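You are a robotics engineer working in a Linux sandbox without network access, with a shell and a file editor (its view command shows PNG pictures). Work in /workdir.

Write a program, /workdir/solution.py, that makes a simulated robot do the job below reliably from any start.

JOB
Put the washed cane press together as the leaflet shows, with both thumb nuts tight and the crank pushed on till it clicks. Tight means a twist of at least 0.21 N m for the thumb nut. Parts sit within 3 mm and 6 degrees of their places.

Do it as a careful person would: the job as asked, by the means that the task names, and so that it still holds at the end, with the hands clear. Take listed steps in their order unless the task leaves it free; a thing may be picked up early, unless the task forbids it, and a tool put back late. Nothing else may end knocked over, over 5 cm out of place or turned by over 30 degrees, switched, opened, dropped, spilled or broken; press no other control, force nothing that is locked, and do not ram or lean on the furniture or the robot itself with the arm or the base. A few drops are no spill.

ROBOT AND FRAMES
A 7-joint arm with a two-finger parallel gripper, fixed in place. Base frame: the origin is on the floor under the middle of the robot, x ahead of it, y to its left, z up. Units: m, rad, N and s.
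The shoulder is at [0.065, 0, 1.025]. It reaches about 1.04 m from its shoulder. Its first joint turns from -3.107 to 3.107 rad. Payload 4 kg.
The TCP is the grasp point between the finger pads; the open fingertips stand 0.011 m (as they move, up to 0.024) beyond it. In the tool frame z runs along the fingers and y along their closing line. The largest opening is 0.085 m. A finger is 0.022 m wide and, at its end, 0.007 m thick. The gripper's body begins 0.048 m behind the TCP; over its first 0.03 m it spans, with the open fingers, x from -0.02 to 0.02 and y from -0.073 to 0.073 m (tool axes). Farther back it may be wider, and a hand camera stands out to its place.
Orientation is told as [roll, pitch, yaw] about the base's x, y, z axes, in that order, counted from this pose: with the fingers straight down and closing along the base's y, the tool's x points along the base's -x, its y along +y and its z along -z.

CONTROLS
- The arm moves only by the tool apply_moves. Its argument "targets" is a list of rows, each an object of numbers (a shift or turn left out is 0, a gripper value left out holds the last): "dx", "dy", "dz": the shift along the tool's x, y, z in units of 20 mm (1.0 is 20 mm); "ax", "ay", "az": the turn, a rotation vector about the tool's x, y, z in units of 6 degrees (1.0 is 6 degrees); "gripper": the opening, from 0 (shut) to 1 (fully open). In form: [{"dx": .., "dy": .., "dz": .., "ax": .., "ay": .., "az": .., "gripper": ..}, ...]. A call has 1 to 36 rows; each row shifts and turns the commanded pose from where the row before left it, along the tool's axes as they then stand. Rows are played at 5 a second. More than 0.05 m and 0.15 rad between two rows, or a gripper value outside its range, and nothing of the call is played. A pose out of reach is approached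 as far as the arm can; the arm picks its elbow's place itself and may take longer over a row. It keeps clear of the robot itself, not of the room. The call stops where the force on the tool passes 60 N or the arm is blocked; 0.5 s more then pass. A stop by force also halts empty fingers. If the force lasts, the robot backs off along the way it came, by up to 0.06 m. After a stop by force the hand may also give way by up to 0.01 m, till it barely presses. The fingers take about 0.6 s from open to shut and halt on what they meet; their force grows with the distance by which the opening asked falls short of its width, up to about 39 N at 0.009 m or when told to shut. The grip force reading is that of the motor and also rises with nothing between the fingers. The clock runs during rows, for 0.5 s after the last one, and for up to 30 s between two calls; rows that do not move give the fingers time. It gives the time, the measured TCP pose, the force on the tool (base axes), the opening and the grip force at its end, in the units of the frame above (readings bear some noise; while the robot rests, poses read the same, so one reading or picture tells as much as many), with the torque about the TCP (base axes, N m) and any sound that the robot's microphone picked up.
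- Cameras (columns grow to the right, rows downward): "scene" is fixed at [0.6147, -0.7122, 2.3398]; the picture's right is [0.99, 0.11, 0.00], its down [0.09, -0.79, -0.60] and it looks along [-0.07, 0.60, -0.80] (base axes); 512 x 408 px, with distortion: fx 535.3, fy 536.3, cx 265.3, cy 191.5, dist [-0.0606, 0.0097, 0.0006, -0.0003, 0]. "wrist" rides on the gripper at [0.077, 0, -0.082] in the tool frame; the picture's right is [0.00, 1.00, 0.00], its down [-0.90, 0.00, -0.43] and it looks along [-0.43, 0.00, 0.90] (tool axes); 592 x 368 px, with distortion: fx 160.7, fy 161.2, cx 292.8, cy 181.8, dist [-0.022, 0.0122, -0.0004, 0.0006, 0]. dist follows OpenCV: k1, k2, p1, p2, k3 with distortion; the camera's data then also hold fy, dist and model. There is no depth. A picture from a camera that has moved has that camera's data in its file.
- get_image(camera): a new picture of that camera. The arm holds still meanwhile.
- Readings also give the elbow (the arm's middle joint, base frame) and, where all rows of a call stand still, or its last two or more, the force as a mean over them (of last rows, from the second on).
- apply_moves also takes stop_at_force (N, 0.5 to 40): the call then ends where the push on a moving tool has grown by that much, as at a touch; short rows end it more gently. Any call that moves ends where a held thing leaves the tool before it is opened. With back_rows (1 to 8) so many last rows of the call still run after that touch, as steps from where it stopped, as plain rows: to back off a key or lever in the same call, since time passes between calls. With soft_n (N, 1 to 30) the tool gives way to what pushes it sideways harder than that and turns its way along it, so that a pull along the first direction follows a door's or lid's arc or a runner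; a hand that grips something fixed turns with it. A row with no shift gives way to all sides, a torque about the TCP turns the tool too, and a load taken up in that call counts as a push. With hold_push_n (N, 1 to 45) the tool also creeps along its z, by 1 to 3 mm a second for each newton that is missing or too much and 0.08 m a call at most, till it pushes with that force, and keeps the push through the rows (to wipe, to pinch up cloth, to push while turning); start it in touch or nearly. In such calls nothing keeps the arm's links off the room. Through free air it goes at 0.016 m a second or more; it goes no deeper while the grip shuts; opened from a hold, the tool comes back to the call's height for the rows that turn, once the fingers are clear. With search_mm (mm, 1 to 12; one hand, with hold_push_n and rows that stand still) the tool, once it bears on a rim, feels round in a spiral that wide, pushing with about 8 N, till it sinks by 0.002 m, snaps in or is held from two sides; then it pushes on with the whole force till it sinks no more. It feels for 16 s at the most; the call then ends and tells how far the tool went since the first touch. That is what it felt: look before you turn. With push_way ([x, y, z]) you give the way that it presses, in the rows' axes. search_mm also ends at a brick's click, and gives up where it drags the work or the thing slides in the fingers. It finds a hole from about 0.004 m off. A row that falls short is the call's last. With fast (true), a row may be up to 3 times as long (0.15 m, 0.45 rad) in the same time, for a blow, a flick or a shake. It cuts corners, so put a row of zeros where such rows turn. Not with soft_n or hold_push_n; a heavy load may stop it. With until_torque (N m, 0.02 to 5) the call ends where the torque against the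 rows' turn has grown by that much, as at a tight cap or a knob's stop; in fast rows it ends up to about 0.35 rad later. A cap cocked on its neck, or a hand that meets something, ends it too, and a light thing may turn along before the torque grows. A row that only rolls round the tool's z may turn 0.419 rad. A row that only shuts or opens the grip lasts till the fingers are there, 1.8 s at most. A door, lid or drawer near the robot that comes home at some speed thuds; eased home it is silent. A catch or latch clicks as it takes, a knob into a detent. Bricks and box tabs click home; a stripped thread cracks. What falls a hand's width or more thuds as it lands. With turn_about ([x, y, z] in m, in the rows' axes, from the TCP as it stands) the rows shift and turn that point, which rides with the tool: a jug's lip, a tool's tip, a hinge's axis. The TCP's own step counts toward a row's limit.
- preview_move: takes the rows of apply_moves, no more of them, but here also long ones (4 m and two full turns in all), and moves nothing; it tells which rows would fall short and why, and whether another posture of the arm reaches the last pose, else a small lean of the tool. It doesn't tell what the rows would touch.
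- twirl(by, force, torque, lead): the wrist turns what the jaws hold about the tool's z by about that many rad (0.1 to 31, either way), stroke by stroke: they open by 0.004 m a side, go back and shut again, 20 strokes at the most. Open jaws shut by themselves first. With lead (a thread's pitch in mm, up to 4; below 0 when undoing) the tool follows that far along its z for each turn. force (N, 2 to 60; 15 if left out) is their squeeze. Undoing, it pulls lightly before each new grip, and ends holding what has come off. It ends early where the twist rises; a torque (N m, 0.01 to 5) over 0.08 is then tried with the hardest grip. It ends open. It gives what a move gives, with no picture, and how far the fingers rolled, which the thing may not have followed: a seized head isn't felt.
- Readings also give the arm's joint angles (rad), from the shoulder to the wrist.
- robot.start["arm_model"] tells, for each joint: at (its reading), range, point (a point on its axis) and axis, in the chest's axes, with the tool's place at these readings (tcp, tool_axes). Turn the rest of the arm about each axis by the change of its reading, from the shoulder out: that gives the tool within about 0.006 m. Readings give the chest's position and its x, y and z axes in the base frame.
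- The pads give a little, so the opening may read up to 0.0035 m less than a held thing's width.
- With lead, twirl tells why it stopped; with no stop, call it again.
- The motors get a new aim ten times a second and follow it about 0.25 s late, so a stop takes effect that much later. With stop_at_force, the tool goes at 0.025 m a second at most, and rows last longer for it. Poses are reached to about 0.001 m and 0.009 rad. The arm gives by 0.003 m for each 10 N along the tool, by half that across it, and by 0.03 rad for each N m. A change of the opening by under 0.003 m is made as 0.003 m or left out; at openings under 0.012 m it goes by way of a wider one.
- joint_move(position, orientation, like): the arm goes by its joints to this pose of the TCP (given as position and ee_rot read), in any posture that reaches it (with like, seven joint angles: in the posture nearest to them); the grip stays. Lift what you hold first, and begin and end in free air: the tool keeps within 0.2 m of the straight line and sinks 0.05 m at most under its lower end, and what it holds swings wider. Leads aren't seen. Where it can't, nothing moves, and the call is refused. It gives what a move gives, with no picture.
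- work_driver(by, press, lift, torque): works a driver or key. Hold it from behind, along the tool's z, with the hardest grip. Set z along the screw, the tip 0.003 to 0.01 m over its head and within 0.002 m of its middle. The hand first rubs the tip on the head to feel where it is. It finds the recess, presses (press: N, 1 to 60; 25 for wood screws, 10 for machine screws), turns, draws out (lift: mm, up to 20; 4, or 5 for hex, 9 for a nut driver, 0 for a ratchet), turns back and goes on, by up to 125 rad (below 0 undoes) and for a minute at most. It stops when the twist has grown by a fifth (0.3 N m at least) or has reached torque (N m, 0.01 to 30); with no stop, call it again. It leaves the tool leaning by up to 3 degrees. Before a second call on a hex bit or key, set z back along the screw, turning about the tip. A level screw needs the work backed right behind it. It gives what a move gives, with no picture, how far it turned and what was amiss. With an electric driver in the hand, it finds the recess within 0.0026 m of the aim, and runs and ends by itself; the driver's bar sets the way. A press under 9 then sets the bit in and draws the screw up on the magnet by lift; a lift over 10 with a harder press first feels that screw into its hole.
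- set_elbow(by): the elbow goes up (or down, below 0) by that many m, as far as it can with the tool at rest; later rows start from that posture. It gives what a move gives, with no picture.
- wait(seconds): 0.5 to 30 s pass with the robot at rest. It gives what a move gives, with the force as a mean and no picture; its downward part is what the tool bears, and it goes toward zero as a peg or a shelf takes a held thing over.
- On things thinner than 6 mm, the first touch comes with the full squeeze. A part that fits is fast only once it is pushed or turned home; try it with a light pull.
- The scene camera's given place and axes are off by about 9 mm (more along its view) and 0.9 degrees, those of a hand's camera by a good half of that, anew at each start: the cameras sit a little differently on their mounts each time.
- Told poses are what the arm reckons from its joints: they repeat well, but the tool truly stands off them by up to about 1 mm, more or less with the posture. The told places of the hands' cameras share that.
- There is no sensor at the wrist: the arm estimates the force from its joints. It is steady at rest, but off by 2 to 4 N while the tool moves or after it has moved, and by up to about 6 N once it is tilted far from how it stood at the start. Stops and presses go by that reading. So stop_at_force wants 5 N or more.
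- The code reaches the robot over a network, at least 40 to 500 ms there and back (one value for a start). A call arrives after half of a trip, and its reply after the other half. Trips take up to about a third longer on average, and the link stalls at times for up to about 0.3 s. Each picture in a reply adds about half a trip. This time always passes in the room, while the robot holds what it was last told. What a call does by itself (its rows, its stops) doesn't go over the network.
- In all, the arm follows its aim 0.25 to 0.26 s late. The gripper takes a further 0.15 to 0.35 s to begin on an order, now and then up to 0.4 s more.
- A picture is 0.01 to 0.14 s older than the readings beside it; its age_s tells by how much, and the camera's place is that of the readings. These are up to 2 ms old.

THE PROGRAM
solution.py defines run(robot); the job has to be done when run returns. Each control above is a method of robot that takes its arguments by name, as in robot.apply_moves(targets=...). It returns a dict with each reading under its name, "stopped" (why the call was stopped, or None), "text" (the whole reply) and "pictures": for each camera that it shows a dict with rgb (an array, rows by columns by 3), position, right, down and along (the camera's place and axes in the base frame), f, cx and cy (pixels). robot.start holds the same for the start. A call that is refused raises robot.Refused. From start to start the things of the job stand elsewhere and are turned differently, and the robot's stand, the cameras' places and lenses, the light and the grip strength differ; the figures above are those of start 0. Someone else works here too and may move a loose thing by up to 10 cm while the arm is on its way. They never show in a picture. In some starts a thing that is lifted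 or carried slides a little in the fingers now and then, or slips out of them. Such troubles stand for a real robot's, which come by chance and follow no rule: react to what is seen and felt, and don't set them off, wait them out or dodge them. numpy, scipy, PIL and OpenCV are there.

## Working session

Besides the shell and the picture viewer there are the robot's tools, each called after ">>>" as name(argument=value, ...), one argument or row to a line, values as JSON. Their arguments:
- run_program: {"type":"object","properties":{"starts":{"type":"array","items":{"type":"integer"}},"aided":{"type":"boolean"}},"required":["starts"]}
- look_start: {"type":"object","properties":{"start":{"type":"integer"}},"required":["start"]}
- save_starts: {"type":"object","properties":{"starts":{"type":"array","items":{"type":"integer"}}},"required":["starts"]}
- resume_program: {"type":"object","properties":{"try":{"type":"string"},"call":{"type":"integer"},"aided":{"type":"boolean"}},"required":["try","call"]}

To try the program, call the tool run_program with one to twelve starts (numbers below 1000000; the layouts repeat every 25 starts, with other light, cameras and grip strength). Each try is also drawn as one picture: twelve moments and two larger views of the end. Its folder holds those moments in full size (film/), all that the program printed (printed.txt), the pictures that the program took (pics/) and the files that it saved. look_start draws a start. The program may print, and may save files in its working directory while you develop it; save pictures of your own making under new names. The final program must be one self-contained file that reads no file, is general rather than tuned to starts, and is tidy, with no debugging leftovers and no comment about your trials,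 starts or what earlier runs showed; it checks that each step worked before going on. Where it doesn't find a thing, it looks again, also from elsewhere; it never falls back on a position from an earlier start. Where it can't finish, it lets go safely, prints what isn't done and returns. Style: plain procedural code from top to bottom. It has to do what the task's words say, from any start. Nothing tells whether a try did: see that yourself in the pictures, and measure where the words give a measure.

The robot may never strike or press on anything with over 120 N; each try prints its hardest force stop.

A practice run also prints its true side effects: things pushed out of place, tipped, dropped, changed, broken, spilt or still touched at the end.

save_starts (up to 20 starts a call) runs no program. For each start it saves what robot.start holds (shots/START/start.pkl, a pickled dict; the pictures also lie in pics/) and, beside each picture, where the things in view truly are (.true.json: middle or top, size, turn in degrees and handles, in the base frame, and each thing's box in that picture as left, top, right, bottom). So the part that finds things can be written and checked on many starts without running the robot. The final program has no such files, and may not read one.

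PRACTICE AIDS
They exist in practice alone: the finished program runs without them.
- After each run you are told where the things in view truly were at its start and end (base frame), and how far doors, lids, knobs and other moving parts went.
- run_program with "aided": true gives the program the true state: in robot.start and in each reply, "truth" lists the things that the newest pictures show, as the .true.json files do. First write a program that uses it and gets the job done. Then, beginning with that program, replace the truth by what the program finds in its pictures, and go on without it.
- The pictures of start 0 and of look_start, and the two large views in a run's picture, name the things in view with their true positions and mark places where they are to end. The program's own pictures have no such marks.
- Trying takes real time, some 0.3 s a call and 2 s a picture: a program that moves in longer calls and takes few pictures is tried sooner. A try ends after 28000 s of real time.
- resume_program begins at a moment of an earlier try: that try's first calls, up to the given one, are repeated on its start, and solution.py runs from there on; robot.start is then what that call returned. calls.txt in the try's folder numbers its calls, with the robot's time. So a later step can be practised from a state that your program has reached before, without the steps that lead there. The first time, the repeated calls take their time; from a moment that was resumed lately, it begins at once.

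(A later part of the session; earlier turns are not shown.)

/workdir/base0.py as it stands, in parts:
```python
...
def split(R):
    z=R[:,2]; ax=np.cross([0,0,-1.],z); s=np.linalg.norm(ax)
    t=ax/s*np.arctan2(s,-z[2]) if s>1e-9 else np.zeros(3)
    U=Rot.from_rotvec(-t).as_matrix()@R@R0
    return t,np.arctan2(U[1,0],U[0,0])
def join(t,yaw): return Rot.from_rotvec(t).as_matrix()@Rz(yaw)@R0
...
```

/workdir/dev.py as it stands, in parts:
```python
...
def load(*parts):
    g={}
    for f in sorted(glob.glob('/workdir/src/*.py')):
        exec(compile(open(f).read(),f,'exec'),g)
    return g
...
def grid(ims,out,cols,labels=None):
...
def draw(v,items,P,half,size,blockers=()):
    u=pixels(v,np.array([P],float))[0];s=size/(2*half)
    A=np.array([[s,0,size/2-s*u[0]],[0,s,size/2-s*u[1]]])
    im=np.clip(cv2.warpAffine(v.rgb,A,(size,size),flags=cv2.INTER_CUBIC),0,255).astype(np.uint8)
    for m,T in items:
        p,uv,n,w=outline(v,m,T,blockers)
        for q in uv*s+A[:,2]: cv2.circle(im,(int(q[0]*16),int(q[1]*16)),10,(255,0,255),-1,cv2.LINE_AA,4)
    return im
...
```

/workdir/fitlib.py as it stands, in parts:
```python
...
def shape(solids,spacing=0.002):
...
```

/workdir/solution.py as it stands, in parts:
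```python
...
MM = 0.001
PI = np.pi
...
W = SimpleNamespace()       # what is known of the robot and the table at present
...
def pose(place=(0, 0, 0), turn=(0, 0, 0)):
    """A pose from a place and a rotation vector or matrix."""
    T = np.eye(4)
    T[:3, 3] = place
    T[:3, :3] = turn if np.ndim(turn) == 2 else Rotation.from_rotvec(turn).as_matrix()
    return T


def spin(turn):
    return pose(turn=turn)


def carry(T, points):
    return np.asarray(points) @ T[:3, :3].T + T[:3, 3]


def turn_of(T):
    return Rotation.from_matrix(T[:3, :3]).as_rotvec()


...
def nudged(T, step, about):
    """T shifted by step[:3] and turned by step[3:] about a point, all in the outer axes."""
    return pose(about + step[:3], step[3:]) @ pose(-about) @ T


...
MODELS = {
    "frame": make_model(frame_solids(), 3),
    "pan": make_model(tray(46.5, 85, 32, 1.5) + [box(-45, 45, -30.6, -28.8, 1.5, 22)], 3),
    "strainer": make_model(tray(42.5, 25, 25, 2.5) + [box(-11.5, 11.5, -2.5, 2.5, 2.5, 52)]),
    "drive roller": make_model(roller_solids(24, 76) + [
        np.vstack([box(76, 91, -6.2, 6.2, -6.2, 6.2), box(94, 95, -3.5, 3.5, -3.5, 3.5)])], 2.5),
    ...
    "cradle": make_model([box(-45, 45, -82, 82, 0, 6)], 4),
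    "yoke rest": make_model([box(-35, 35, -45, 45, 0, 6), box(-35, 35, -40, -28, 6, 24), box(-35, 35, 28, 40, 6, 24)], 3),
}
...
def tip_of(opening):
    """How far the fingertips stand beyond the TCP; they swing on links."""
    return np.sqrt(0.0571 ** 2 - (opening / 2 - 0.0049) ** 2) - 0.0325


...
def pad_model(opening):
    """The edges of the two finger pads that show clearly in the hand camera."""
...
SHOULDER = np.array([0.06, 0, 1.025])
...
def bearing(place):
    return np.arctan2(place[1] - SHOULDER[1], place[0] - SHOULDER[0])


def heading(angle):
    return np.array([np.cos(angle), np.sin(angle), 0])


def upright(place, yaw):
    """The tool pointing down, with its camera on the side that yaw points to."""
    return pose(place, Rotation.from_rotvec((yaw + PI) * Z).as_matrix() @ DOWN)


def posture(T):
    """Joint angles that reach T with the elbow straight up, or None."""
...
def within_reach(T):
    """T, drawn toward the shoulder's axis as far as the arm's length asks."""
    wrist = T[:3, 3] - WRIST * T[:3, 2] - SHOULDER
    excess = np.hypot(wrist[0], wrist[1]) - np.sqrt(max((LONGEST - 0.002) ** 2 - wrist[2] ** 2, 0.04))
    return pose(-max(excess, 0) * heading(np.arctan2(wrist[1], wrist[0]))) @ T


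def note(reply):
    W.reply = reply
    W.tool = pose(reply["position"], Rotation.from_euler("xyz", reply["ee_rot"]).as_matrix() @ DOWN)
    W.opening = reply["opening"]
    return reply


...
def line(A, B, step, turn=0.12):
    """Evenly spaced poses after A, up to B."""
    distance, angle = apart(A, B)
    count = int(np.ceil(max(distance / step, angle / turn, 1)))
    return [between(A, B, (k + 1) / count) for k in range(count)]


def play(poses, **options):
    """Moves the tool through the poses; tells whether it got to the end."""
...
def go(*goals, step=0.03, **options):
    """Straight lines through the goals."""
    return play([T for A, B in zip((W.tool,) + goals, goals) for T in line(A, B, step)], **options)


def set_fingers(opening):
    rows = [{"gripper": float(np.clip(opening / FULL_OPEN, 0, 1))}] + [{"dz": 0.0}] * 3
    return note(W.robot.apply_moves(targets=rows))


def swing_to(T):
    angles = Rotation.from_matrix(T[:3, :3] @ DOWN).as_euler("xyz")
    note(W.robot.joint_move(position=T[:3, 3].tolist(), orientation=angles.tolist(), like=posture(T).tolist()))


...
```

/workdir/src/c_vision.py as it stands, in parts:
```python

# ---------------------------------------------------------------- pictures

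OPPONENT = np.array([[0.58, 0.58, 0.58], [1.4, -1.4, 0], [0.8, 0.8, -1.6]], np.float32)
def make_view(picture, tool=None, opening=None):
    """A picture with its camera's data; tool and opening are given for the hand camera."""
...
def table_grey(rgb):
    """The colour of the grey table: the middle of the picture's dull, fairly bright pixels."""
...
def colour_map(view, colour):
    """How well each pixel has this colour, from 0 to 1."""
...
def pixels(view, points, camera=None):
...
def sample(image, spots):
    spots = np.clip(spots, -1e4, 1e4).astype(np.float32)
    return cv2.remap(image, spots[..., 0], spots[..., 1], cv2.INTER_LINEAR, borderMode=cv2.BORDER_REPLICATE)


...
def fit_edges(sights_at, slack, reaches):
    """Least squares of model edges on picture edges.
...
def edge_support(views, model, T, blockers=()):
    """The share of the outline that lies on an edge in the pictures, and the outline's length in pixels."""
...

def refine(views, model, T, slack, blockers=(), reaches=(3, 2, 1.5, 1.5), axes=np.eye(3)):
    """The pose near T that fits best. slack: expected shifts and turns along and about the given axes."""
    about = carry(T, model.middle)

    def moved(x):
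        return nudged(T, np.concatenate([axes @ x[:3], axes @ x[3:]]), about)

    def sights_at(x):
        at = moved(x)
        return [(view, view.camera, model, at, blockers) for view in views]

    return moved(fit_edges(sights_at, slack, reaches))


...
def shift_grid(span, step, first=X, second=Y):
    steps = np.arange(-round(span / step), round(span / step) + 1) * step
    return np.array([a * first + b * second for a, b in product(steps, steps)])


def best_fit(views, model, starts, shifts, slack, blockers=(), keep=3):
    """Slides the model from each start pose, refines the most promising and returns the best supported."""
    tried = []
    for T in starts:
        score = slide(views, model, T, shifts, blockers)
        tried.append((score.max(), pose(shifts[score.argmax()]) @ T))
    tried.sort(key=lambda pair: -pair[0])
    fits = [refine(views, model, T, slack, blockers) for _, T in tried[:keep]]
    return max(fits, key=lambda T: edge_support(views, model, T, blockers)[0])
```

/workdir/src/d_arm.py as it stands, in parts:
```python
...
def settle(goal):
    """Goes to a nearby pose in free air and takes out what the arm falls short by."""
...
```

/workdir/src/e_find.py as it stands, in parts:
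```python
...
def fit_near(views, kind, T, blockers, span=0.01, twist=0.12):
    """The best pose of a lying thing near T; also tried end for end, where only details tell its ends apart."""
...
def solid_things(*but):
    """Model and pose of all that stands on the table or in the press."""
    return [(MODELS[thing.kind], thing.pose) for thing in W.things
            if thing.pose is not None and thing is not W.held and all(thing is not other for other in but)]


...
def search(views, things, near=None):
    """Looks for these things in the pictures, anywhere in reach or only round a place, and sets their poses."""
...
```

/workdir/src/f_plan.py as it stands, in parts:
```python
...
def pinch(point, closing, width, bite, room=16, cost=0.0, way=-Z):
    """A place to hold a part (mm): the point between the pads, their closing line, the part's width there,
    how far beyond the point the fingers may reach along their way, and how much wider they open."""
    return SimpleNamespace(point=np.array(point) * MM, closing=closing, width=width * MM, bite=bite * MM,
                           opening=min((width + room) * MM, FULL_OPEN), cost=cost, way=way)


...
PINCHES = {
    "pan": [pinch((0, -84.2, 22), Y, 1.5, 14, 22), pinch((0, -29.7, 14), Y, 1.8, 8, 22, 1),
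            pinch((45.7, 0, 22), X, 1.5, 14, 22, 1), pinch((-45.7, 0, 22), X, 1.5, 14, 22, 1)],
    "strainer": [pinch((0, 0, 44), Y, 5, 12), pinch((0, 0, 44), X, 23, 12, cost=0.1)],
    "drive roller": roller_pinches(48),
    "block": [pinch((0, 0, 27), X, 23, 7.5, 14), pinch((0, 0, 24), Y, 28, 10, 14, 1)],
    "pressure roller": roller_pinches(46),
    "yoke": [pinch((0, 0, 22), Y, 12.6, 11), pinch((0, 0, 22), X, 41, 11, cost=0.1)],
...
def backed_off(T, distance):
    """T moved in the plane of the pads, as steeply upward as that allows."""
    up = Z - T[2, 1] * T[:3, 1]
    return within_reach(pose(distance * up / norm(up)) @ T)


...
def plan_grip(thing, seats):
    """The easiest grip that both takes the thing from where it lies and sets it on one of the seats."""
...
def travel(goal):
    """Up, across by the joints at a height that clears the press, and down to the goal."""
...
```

```bash
cd /workdir; python - <<'E'
s=open('src/f_plan.py').read()
s=s.replace('''    "pan": [pinch((0, -84.2, 22), Y, 1.5, 14, 22), pinch((0, -29.7, 14), Y, 1.8, 8, 22, 1),
''','''    "pan": [pinch((0, -84.2, 22), Y, 1.5, 14, 22), pinch((0, -84.2, 22), Y, 1.5, 8, 16, 0.4),
            pinch((0, -29.7, 14), Y, 1.8, 8, 22, 1),
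''')
open('src/f_plan.py','w').write(s)
E
cat > src/g_work.py <<'E'


# ---------------------------------------------------------------- getting to know the table

CAMERA_MOUNT = pose([0.0769, 0, -0.0815], [-0.3488, -0.349, 1.5428])
KINDS = ("yoke", "strainer", "crank", "pan", "pressure roller", "drive roller", "block", "block", "nut", "nut",
         "cradle", "yoke rest")


def lookout(angle, reach=0.6, height=0.3):
    return within_reach(upright([*(SHOULDER + reach * heading(angle))[:2], W.table + height], angle))


def frame_in(view):
    """The frame's pose from one picture, and how well its outline is supported there."""
    green = sum(cv2.blur(sample(colour_map(view, "green"), pixels(view, np.dstack(
        [GRID, np.full(GRID.shape[:2], W.table + h)]))), (31, 31)) for h in (0.01, 0.06, 0.11, 0.16))
    green *= (norm(GRID - SHOULDER[:2], axis=2) < 0.8) & (GRID[..., 0] > 0.1)
    spot = GRID[np.unravel_index(green.argmax(), green.shape)]
    starts = [pose([*spot, W.table], a * Z) for a in np.radians(np.arange(0, 360, 8))]
    T = best_fit([view], MODELS["frame"], starts, shift_grid(0.1, 0.004), [0.01, 0.01, 0.01, 0, 0, 0.05])
    return T, edge_support([view], MODELS["frame"], T)[0]


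def calibrate(views):
    """Finds how the hand camera sits on its mount, and the frame's pose, from pictures that differ by a roll."""
    pads, frame = pad_model(), MODELS["frame"]
    hand = SimpleNamespace(**vars(views[0]))
    hand.contrast, hand.camera, hand.hand = np.max([view.balanced for view in views], 0) * 150 @ OPPONENT.T, W.mount, []
    hand.__dict__.pop("field", None)
    starts = [pose(z * Z) for z in np.arange(-0.011, 0.012, 0.002)]
    mount = inv(best_fit([hand], pads, starts, shift_grid(0.011, 0.001), [0.003] * 3 + [0] * 3)) @ W.mount
    for view in views:
        view.camera = view.tool @ mount
    starts = [nudged(W.frame, [0, 0, z, 0, 0, a], W.frame[:3, 3]) for z in (-0.01, 0, 0.01) for a in (-0.04, 0, 0.04)]
    first = best_fit(views, frame, starts, shift_grid(0.02, 0.002), [0.01] * 3 + [0, 0, 0.05])

    def sights_at(x):
        camera, T = mount @ pose(x[:3], x[3:6]), nudged(first, x[6:], first[:3, 3])
        return [(view, view.tool @ camera, frame, T, ()) for view in views] + [(hand, camera, pads, np.eye(4), ())]

    x = fit_edges(sights_at, [0.004] * 3 + [0.015] * 3 + [0.01] * 3 + [0.001, 0.001, 0.03], (4, 3, 3, 2, 2, 1.5, 1.5, 1.5))
    W.mount, W.frame = mount @ pose(x[:3], x[3:6]), nudged(first, x[6:], first[:3, 3])
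    W.table, W.things[0].pose = W.frame[2, 3], W.frame
    for view in views:
        view.camera = view.tool @ W.mount
    return min(edge_support(views, frame, W.frame)[0], edge_support([hand], pads, np.eye(4))[0])


def find_frame():
    hint, _ = frame_in(make_view(W.robot.start["pictures"]["scene"]))
    for angle in (bearing(hint[:3, 3]), 0.5, -0.2, 1.1, -0.8):
        travel(lookout(angle, 0.5, 0.33))
        W.frame, support = frame_in(look())
        if support < 0.25:
            continue
        above = within_reach(upright(carry(W.frame, [0, -0.02, 0.3]), bearing(W.frame[:3, 3])))
        views = []
        for roll in (-1.35, -2.7, 0, 1.35, 2.7):
            swing_to(above @ spin(roll * Z))
            views.append(look())
        if calibrate(views) > 0.45:
            tint = np.median([table_grey(view.rgb) for view in views], 0)
            W.tint = tint / tint.mean()
            return views


def sweep(offsets, reach=0.6):
    views = []
    for offset in offsets:
        travel(lookout(bearing(W.frame[:3, 3]) + offset, reach))
        views.append(look())
    return views


# ---------------------------------------------------------------- handling

def see_held(view, wide=True):
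    """Measures how the held part sits in the fingers; returns how well its outline is supported."""
    model, blockers = MODELS[W.held.kind], []
    T, axes = view.tool @ W.in_hand, view.tool[:3, :3]
    pads = carry(view.tool, (tip_of(W.opening) - 0.01) * Z)
    starts = [nudged(T, np.r_[0, 0, 0, a * axes[:, 1]], pads) for a in (0, -0.06, 0.06, -0.13, 0.13)]
    T = best_fit([view], model, starts, shift_grid(0.006, 0.001, axes[:, 0], axes[:, 2]),
                 [0.003, 0.0007, 0.002, 0.02, 0.06, 0.02], blockers, axes=axes, about=pads)
    W.in_hand = inv(view.tool) @ T
    return edge_support([view], model, T)[0]


def see_frame(view):
    """The frame's pose as this picture has it, which cancels the arm's small errors at this posture."""
    blockers = solid_things(W.things[0]) + ([(MODELS[W.held.kind], view.tool @ W.in_hand)] if W.held else [])
    return refine([view], MODELS["frame"], W.frame, [0.001, 0.001, 0.0005, 0, 0, 0.002], blockers, (2, 1.5, 1.5))


def take(thing, seats):
    grip, seat = plan_grip(thing, seats)
    travel(backed_off(thing.pose @ grip.pose, 0.1))
    set_fingers(grip.opening)
    views = []
    for distance in (0.04, None):
        views.append(look())
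        thing.pose = fit_near(views, thing.kind, thing.pose, solid_things(thing), 0.006, 0.05)
        if distance:
            go(backed_off(thing.pose @ grip.pose, distance))
    goal = thing.pose @ grip.pose
    settle(backed_off(goal, 0.035))
    go(goal, step=0.005, stop_at_force=10)
    set_fingers(0)
    W.held, W.in_hand = thing, inv(W.tool) @ thing.pose
    go(within_reach(pose(0.04 * Z) @ W.tool), step=0.01)
    see_held(look())
    return grip, seat


def put(seat, entry):
    """seat: in the frame's axes; entry: how far above it the part first meets its guides."""
    thing = W.held
    travel(within_reach(pose((entry + 0.015) * Z) @ W.frame @ seat @ inv(W.in_hand)))
    for _ in range(2):
        view = look()
        see_held(view)
        frame = see_frame(view)
        goal = frame @ seat @ inv(W.in_hand)
        settle(pose((entry + 0.005) * Z) @ goal)
    near = pose(0.005 * Z) @ goal
    if play(line(W.tool, near, 0.004), stop_at_force=9):
        play(line(W.tool, pose(-0.008 * Z) @ goal, 0.001), stop_at_force=6)
    return goal, frame


def release(opening):
    W.held.pose, W.held = W.tool @ W.in_hand, None
    set_fingers(opening)
    go(backed_off(W.tool, 0.035), step=0.01)
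E
python - <<'E'
s=open('/workdir/src/c_vision.py').read()
s=s.replace('''def refine(views, model, T, slack, blockers=(), reaches=(3, 2, 1.5, 1.5), axes=np.eye(3)):
    """The pose near T that fits best. slack: expected shifts and turns along and about the given axes."""
    about = carry(T, model.middle)
''','''def refine(views, model, T, slack, blockers=(), reaches=(3, 2, 1.5, 1.5), axes=np.eye(3), about=None):
    """The pose near T that fits best. slack: expected shifts and turns along and about the given axes."""
    about = carry(T, model.middle) if about is None else about
''')
s=s.replace("blockers=(), keep=3):","blockers=(), keep=3, **how):").replace("refine(views, model, T, slack, blockers) for _, T in tried","refine(views, model, T, slack, blockers, **how) for _, T in tried")
open('/workdir/src/c_vision.py','w').write(s)
E
cat > dbg.py <<'E'
import pickle,copy,base64
LOG=[]
class Spy:
    def __init__(s,r): s.r=r;s.start=r.start;s.Refused=r.Refused;s.n=0;s.truth={};s.loud=False
    def __getattr__(s,name):
        def call(**k):
            s.n+=1;r=getattr(s.r,name)(**k)
            if name=='get_image':
                s.pic=r['pictures'][k['camera']];s.truth=r.get('truth')
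            elif r['stopped'] or name in('twirl',) or 'sound' in r or s.loud:
                print('  #%d'%s.n,name,{a:b for a,b in k.items() if a not in('targets','like')},'STOP' if r['stopped'] else '',r['stopped'],r['force'],{a:b for a,b in r.items() if a not in s.start and a not in('truth','mean force')})
            return r
        return call
_look=look
def look():
    v=_look();v.k=len(LOG)
    LOG.append(dict(n=W.robot.n,pic=W.robot.pic,tool=W.tool,opening=W.opening,truth=W.robot.truth,fits=[],mount=W.mount,tint=W.tint,frame=getattr(W,'frame',None),
        things=[(t.kind,t.pose) for t in W.things if t is not W.held],held=(W.held.kind,W.in_hand) if W.held else None))
    return v
def f6(T): return str((T[:3,3]*1e3).round(1).tolist())+str(np.degrees(turn_of(T)).round(1).tolist())
_held=see_held
def see_held(view,*a,**k):
    before=W.in_hand;r=_held(view,*a,**k);LOG[view.k]['fits'].append((W.held.kind,view.tool@W.in_hand))
    print('  held[%d] %s %.2f moved'%(view.k,W.held.kind,r),f6(W.in_hand@inv(before)),'open %.1f'%(W.opening*1e3),W.reply['force']);return r
_frame=see_frame
def see_frame(view,*a,**k):
    r=_frame(view,*a,**k);LOG[view.k]['fits'].append(('frame',r));print('  frame[%d]'%view.k,f6(inv(W.frame)@r));return r
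def state(tag):
    d={k:v for k,v in vars(W).items() if k not in('robot','reply')}
    pickle.dump(d,open(f'state_{W.robot.n}.pkl','wb'));print('== state',tag,W.robot.n,'t',W.reply['t'])
def tell(name):
    for t in W.robot.truth or []:
        if name in t['name']: print('  TRUTH',t['name'],(carry(inv(W.frame),t['centre'])*1e3).round(1),round(t['yaw']-np.degrees(turn_of(W.frame)[2])),t['tilt'],t['foot_top_z'])
def restore(robot,n):
    vars(W).update(pickle.loads(base64.b64decode(STATE)));W.robot=Spy(robot);W.robot.n=n;note(robot.start)
def dump(): pickle.dump(LOG,open('log.pkl','wb'))
E
cat > build.py <<'E'
import sys,glob,base64
# build.py [extra files]: solution.py = src/*.py + extras (a .pkl is embedded as STATE)
out=''.join(open(f).read() for f in sorted(glob.glob('/workdir/src/*.py')))
for f in sys.argv[1:]: out+='\n\n'+('STATE=%r'%base64.b64encode(open(f,'rb').read()) if f.endswith('.pkl') else open(f).read())
open('/workdir/solution.py','w').write(out)
E
cat > ex6.py <<'E'
def S(x,y,z,turn=LEVEL): return pose(np.array([x,y,z])*MM,turn)
def seats(kind,n):
    if kind=='pan': return [S(0,-28.5,10)],.19
    if kind=='strainer': return [S(0,-85.5,11.5,a*Z) for a in(0,PI)],.031
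    if kind=='drive roller': return [S(0,0,116)],.09
    if kind=='block': return [S(55*(1-2*n),0,124,a*Z) for a in(0,PI)],.075
    if kind=='pressure roller': return [S(0,0,169,a*Z)@spin(b*X) for a in(0,PI) for b in(0,.2,-.2,.35,-.35)],.037
    if kind=='yoke': return [S(0,0,198,a*Z) for a in(0,PI)],.026
def run(robot):
  try:
    W.robot=Spy(robot);note(robot.start);W.mount=CAMERA_MOUNT;W.tint=None;W.table=.74;W.held=None
    W.things=[SimpleNamespace(kind=k,pose=None) for k in('frame',)+KINDS]
    V=find_frame();V+=sweep((-.7,-.35,.3,.6,.95));search(V,W.things[1:]);state('found')
    for kind in('pan','strainer','drive roller','block','pressure roller','yoke'):
        for n,h in enumerate([h for h in W.things if h.kind==kind]):
            ss,entry=seats(kind,n)
            grip,seat=take(h,[W.frame@s for s in ss]);state('held '+kind)
            goal,frame=put(inv(W.frame)@seat,entry);print('  end',f6(inv(frame)@W.tool@W.in_hand),W.reply['force'],W.reply['wrist_torque'])
            look();tell(kind);release(grip.opening);look();tell(kind);state('placed '+kind)
  finally: dump()
E
python build.py dbg.py ex6.py; python -c "import solution"
```

```text
(no output)
```

>>> run_program(
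  starts=[1],
  aided=true,
)

```text
start 1: the program ran to its end; ended at 424 s after 287 calls; force stops 0; side effects: none; picture: runs/010_start1/film.png
truly, at the start (base frame, m): juice pan middle [0.281, 0.4, 0.756], turned 114.0 degrees; pulp strainer middle [0.408, 0.521, 0.766], turned -178.0 degrees; drive roller middle [0.599, 0.192, 0.773], turned 88.0 degrees; bearing block middle [0.569, 0.039, 0.758], turned -158.0 degrees; bearing block middle [0.48, 0.146, 0.758], turned -130.0 degrees; pressure roller middle [0.673, 0.25, 0.773], turned 39.0 degrees; top yoke middle [0.274, 0.692, 0.771], turned -72.0 degrees; thumb nut middle [0.159, 0.587, 0.749], turned -44.0 degrees; thumb nut middle [0.236, 0.558, 0.749], turned -118.0 degrees; press crank middle [0.727, 0.036, 0.753], turned 74.0 degrees
truly, at the end (base frame, m): juice pan middle [0.511, 0.368, 0.768], turned -45.0 degrees; pulp strainer middle [0.471, 0.33, 0.782], turned 135.0 degrees; drive roller middle [0.54, 0.378, 0.855], turned 45.0 degrees; bearing block middle [0.57, 0.35, 0.881], turned -45.0 degrees; pressure roller middle [0.53, 0.389, 0.908], turned -142.0 degrees; top yoke middle [0.53, 0.389, 0.945], turned 136.0 degrees; thumb nut middle [0.159, 0.587, 0.749], turned -44.0 degrees; thumb nut middle [0.236, 0.558, 0.749], turned -118.0 degrees; press crank middle [0.727, 0.036, 0.753], turned 74.0 degrees; roller cradle middle [0.631, 0.226, 0.749], turned -60.0 degrees; leaflet middle [0.854, 0.389, 0.873], turned -58.0 degrees; yoke rest middle [0.286, 0.645, 0.752], turned -31.0 degrees
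5.4   0.6 141.1] 0 0 [0.863, 0.9]
  TRUTH bearing block [-55.6  -0.3 141.1] 0 0 [0.863, 0.9]
  TRUTH bearing block [ 55.4   0.6 141.1] 0 0 [0.863, 0.9]
== state placed block 213 t 327.0
  held[48] pressure roller 0.56 moved [-0.0, -0.3, -1.2][-0.0, 1.4, 0.3] open 47.7 [0.7, 2.1, -6.0]
== state held pressure roller 229 t 348.6
  held[49] pressure roller 0.59 moved [-0.1, 0.1, 1.2][-0.0, -1.7, -0.2] open 47.7 [0.1, 1.6, -5.2]
  frame[49] [0.2, -0.2, 0.2][-0.0, 0.0, -0.0]
  held[50] pressure roller 0.59 moved [-0.1, -0.1, 0.0][0.0, -0.0, 0.2] open 47.7 [1.1, 0.8, -5.1]
  frame[50] [0.2, -0.2, 0.2][0.0, -0.0, 0.0]
  #243 apply_moves {'stop_at_force': 6} STOP stopped in row 11: the force on the tool changed by as much as was asked; the commanded pose now lies on the row's line, as far along as the tool got [-0.1, 1.4, -4.1] {"joints allow a turn about the tool's z of": [1.92, -5.061], 'stopped in row 11': "the force on the tool changed by as much as was asked; the commanded pose now lies on the row's line, as far along as the tool got"}
  end [-0.4, 0.4, 168.5][-0.4, -0.3, -179.9] [-0.1, 1.4, -4.1] [-0.09, -0.04, 0.21]
  TRUTH pressure roller [ -0.5  -0.2 168.1] -88 90 [0.884, 0.932]
  TRUTH pressure roller [ -0.5  -0.2 168.1] -97 90 [0.884, 0.932]
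== state placed pressure roller 249 t 372.9
  held[55] yoke 0.79 moved [0.1, -0.1, -0.2][0.5, -0.2, 0.2] open 14.1 [-0.2, 1.0, -3.7]
== state held yoke 266 t 396.8
  held[56] yoke 0.60 moved [0.1, -0.3, 0.1][-0.4, -0.1, -0.1] open 14.1 [0.6, 1.6, -3.8]
  frame[56] [0.6, -0.1, 0.0][0.0, -0.0, 0.0]
  held[57] yoke 0.59 moved [-0.1, -0.2, 0.2][-0.2, 0.0, 0.0] open 14.1 [-0.1, 1.2, -4.0]
  frame[57] [0.6, -0.1, 0.0][0.0, -0.0, 0.0]
  #281 apply_moves {'stop_at_force': 6} STOP stopped in row 9: the force on the tool changed by as much as was asked; the commanded pose now lies on the row's line, as far along as the tool got [0.9, 0.6, -1.9] {"joints allow a turn about the tool's z of": [1.745, -4.887], 'stopped in row 9': "the force on the tool changed by as much as was asked; the commanded pose now lies on the row's line, as far along as the tool got"}
  end [0.2, 0.3, 198.1][-0.0, 0.0, 0.0] [0.9, 0.6, -1.9] [0.08, 0.14, -0.02]
  TRUTH top yoke [ 2.000e-01 -9.000e-01  2.051e+02] 180 0 [0.917, 0.972]
  TRUTH yoke rest [-354.     7.9   12.1] 14 0 [0.74, 0.764]
  TRUTH top yoke [-5.000e-01 -2.000e-01  2.051e+02] 181 0 [0.917, 0.972]
  TRUTH yoke rest [-354.     7.9   12.1] 14 0 [0.74, 0.764]
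== state placed yoke 287 t 424.3
```

```bash
cd /workdir; sed -i "s/r\['stopped'\],r\['force'\],{a:b for a,b in r.items() if a not in s.start and a not in('truth','mean force')})/(r['stopped'] or '')[:48],r['force'],{a:b for a,b in r.items() if a not in s.start and a not in('truth','mean force') and not a.startswith(('joints allow','stopped in'))})/" dbg.py; sed -i '1a np.set_printoptions(suppress=True)' dbg.py; cut -c1-150 runs/010_start1/printed.txt | head -75; ls runs/010_start1
```

```text
== state found 33 t 67.4
  held[13] pan 0.64 moved [-2.9, -0.1, 1.9][0.1, -0.2, -0.2] open 2.7 [0.7, 1.0, -2.6]
== state held pan 49 t 107.3
  held[14] pan 0.50 moved [-0.1, -0.2, -1.6][-0.5, 2.0, -0.1] open 2.7 [0.4, -1.2, -1.5]
  frame[14] [0.3, -0.1, 0.1][0.0, -0.0, 0.0]
  held[15] pan 0.54 moved [-0.1, 0.0, -0.0][-0.1, -0.1, 0.0] open 2.7 [-0.2, -1.9, -1.4]
  frame[15] [0.3, -0.1, -0.1][-0.0, 0.0, -0.0]
  #61 apply_moves {'stop_at_force': 6} STOP stopped in row 6: the force on the tool changed by as much as was asked; the commanded pose now lies on th
  end [-1.3, -27.8, 12.5][0.1, 0.0, 0.0] [-1.6, 0.7, -0.6] [-0.27, -0.23, 0.11]
  TRUTH juice pan [  1.  -28.4  29.1] 0 2 [0.752, 0.787]
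  TRUTH juice pan [  0.3 -29.1  28.1] 0 0 [0.752, 0.784]
== state placed pan 67 t 141.1
  held[20] strainer 0.73 moved [0.3, 0.6, 0.8][0.2, -2.3, 0.4] open 6.1 [-0.2, -0.7, -1.4]
== state held strainer 84 t 162.5
  held[21] strainer 0.71 moved [0.5, -0.0, 0.2][-0.4, -0.6, -0.1] open 6.1 [-1.7, 0.4, -0.1]
  frame[21] [1.0, 0.0, -0.3][-0.0, 0.0, -0.0]
  held[22] strainer 0.71 moved [0.2, -0.1, -0.2][-0.2, -0.1, 0.1] open 6.1 [-0.4, 0.9, -0.5]
  frame[22] [1.0, -0.1, -0.1][-0.0, 0.0, -0.0]
  #98 apply_moves {'stop_at_force': 9} STOP stopped in row 5: the force on the tool changed by as much as was asked; the commanded pose now lies on th
  end [-0.2, -85.0, 38.7][0.0, -0.0, -0.0] [-0.8, 1.0, -0.5] [-0.16, -0.18, 0.17]
  TRUTH pulp strainer [  3.2 -85.7  68.1] 180 3 [0.779, 0.836]
  TRUTH pulp strainer [ -0.4 -83.6  42.1] 180 0 [0.756, 0.808]
== state placed strainer 104 t 183.9
  held[27] drive roller 0.62 moved [-0.4, -0.3, -0.9][-0.0, 0.9, -0.2] open 47.7 [0.0, 0.6, -6.9]
== state held drive roller 120 t 204.4
  held[28] drive roller 0.62 moved [0.5, -0.0, 0.5][0.0, -1.3, 0.1] open 47.7 [1.1, 0.6, -6.2]
  frame[28] [0.1, -0.3, 0.4][0.0, -0.0, 0.0]
  held[29] drive roller 0.66 moved [-0.6, -0.0, -0.4][-0.1, 1.3, -0.1] open 47.7 [1.5, 0.2, -6.2]
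  frame[29] [0.4, -0.2, 0.4][-0.0, 0.0, -0.0]
  #133 apply_moves {'stop_at_force': 6} STOP stopped in row 12: the force on the tool changed by as much as was asked; the commanded pose now lies on 
  end [0.5, 0.0, 115.1][-0.1, -0.6, -0.2] [0.3, 1.6, -4.5] [0.02, -0.19, 0.23]
  TRUTH drive roller [ 15.1  -0.2 115.1] 172 91 [0.831, 0.88]
  TRUTH drive roller [ 14.4  -0.9 115.1] 90 90 [0.831, 0.879]
== state placed drive roller 139 t 229.5
  held[34] block 0.69 moved [2.6, 0.2, -3.4][-0.3, -1.5, 0.3] open 22.9 [0.5, 1.2, -1.7]
== state held block 154 t 248.5
  held[35] block 0.68 moved [-0.4, 0.4, 3.5][0.2, -3.6, 0.2] open 22.9 [0.4, 0.3, -1.1]
  frame[35] [0.2, 0.1, 0.1][0.0, -0.0, 0.0]
  held[36] block 0.68 moved [-2.9, 0.2, 1.2][0.1, 4.2, -0.2] open 22.9 [0.1, -1.5, -0.6]
  frame[36] [0.3, 0.0, 0.0][-0.0, 0.0, -0.0]
  #169 apply_moves {'stop_at_force': 6} STOP stopped in row 8: the force on the tool changed by as much as was asked; the commanded pose now lies on t
  end [55.3, -1.0, 122.5][-0.0, -0.2, -179.7] [-2.7, -2.6, 1.5] [-0.23, 0.11, -0.14]
  TRUTH bearing block [ 274.8 -219.7   18. ] -113 0 [0.74, 0.777]
  TRUTH bearing block [ 55.4   0.6 142.1] 0 1 [0.864, 0.901]
  TRUTH bearing block [ 274.8 -219.7   18. ] -113 0 [0.74, 0.777]
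  TRUTH bearing block [ 55.4   0.6 141.1] 0 0 [0.863, 0.9]
== state placed block 175 t 275.8
  held[41] block 0.65 moved [1.2, 0.1, -2.1][-0.2, -1.5, 0.4] open 22.9 [0.0, 0.3, -1.2]
== state held block 192 t 299.4
  held[42] block 0.65 moved [-1.5, 0.2, 1.8][0.2, 2.5, -0.1] open 22.9 [1.0, 2.1, -0.7]
  frame[42] [0.0, 0.1, 0.4][-0.0, 0.0, -0.0]
  held[43] block 0.66 moved [-0.9, 0.1, 1.1][0.0, -0.8, -0.1] open 22.9 [-0.1, 2.5, -1.0]
  frame[43] [-0.2, 0.2, 0.4][-0.0, 0.0, -0.0]
  #207 apply_moves {'stop_at_force': 6} STOP stopped in row 9: the force on the tool changed by as much as was asked; the commanded pose now lies on t
  end [-55.3, -1.2, 121.9][-0.2, -0.1, -179.8] [-1.3, -2.2, -1.7] [0.04, 0.13, 0.0]
  TRUTH bearing block [-55.6  -0.3 142.1] 0 0 [0.863, 0.9]
  TRUTH bearing block [ 55.4   0.6 141.1] 0 0 [0.863, 0.9]
  TRUTH bearing block [-55.6  -0.3 141.1] 0 0 [0.863, 0.9]
  TRUTH bearing block [ 55.4   0.6 141.1] 0 0 [0.863, 0.9]
== state placed block 213 t 327.0
  held[48] pressure roller 0.56 moved [-0.0, -0.3, -1.2][-0.0, 1.4, 0.3] open 47.7 [0.7, 2.1, -6.0]
== state held pressure roller 229 t 348.6
  held[49] pressure roller 0.59 moved [-0.1, 0.1, 1.2][-0.0, -1.7, -0.2] open 47.7 [0.1, 1.6, -5.2]
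  frame[49] [0.2, -0.2, 0.2][-0.0, 0.0, -0.0]
  held[50] pressure roller 0.59 moved [-0.1, -0.1, 0.0][0.0, -0.0, 0.2] open 47.7 [1.1, 0.8, -5.1]
  frame[50] [0.2, -0.2, 0.2][0.0, -0.0, 0.0]
  #243 apply_moves {'stop_at_force': 6} STOP stopped in row 11: the force on the tool changed by as much as was asked; the commanded pose now lies on 
  end [-0.4, 0.4, 168.5][-0.4, -0.3, -179.9] [-0.1, 1.4, -4.1] [-0.09, -0.04, 0.21]
  TRUTH pressure roller [ -0.5  -0.2 168.1] -88 90 [0.884, 0.932]
  TRUTH pressure roller [ -0.5  -0.2 168.1] -97 90 [0.884, 0.932]
== state placed pressure roller 249 t 372.9
  held[55] yoke 0.79 moved [0.1, -0.1, -0.2][0.5, -0.2, 0.2] open 14.1 [-0.2, 1.0, -3.7]
== state held yoke 266 t 396.8
  held[56] yoke 0.60 moved [0.1, -0.3, 0.1][-0.4, -0.1, -0.1] open 14.1 [0.6, 1.6, -3.8]
  frame[56] [0.6, -0.1, 0.0][0.0, -0.0, 0.0]
calls.txt
film
film.png
log.pkl
pics
printed.txt
solution.py
state_104.pkl
state_120.pkl
state_139.pkl
state_154.pkl
state_175.pkl
state_192.pkl
state_213.pkl
state_229.pkl
state_249.pkl
state_266.pkl
state_287.pkl
state_33.pkl
state_49.pkl
state_67.pkl
state_84.pkl
```

View /workdir/runs/010_start1/film.png

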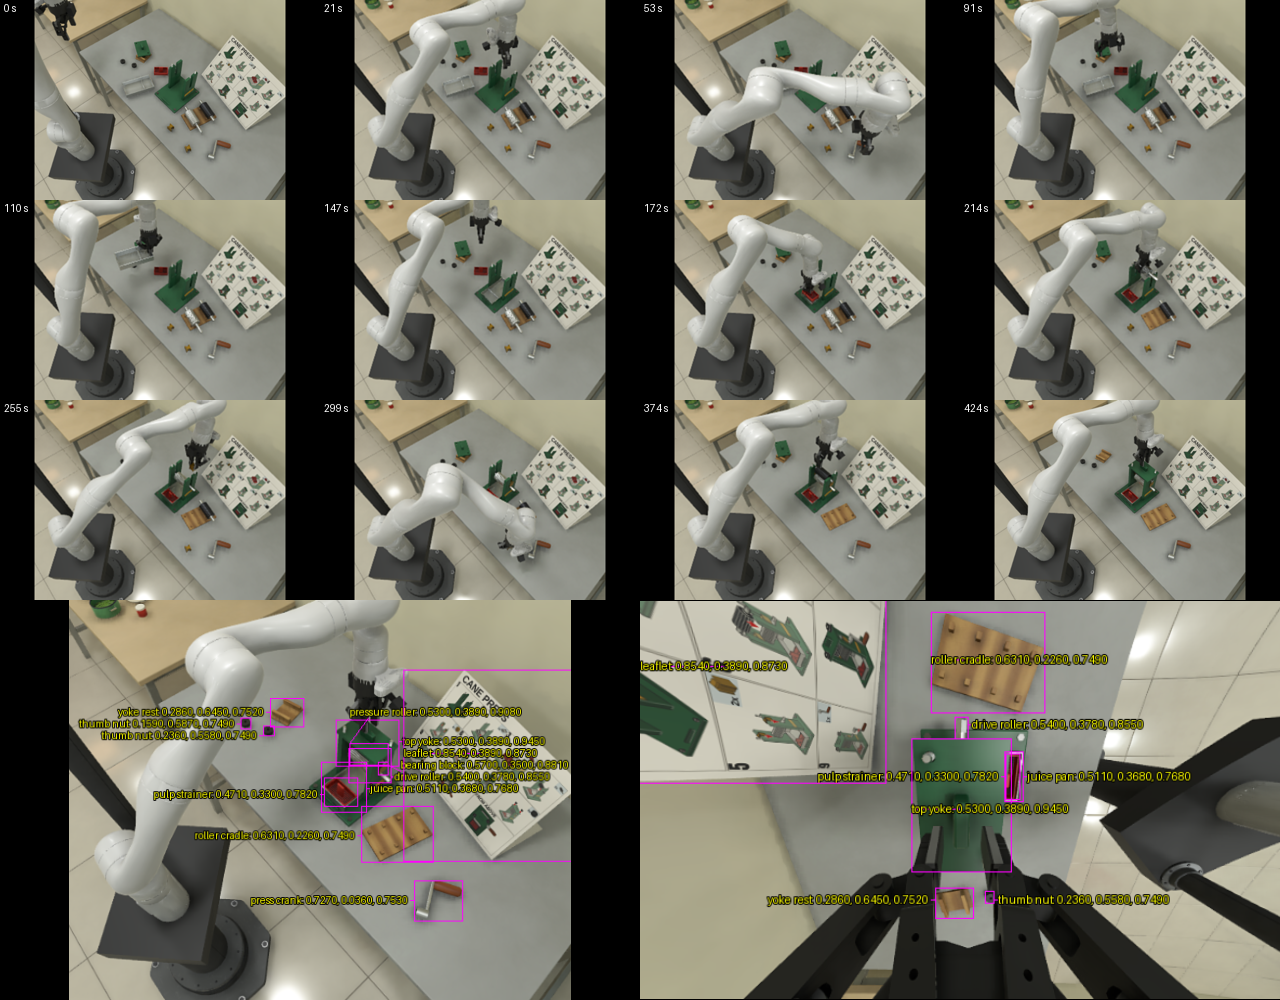

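```bash
cd /workdir; cat > show.py <<'E'
from dev import *
def vw(l):
    W.mount=l['mount'];W.tint=l['tint'];return make_view(l['pic'],l['tool'],l['opening'])
if __name__=='__main__':
    L=pickle.load(open(glob.glob(f'runs/{sys.argv[1]}*/log.pkl')[0],'rb'));ims=[];lab=[];size=int(sys.argv[2]);cols=int(sys.argv[3])
    for a in sys.argv[4:]:
        k,half,*kind=a.split(':');l=L[int(k)];v=vw(l)
        items=[(MODELS[n],T) for n,T in l['fits']]
        if kind and kind[0]=='raw': items=[];kind=[]
        if kind and kind[0]=='all': items+=[(MODELS[n],T) for n,T in l['things'] if T is not None];kind=[]
        if kind:
            n=L[min(int(k)+1,len(L)-1)];c=[(MODELS[m],T) for m,T in n['things'] if m.startswith(kind[0]) and T is not None];items=[min(c,key=lambda i:norm(i[1][:3,3]-l['tool'][:3,3]))]
        P=carry(items[0][1],items[0][0].middle) if items and (kind or l['held']) else carry(v.tool,[0,0,.02])
        if int(half)>=250: P=carry(v.camera,[0,0,1])
        ims.append(draw(v,items,P,int(half),size,items));lab.append(k)
    grid(ims,'v/g1.png',cols,lab)
E
python show.py 010 640 3 14:150 20:90 27:130 35:45 42:45 55:130
```

```text
(no output)
```

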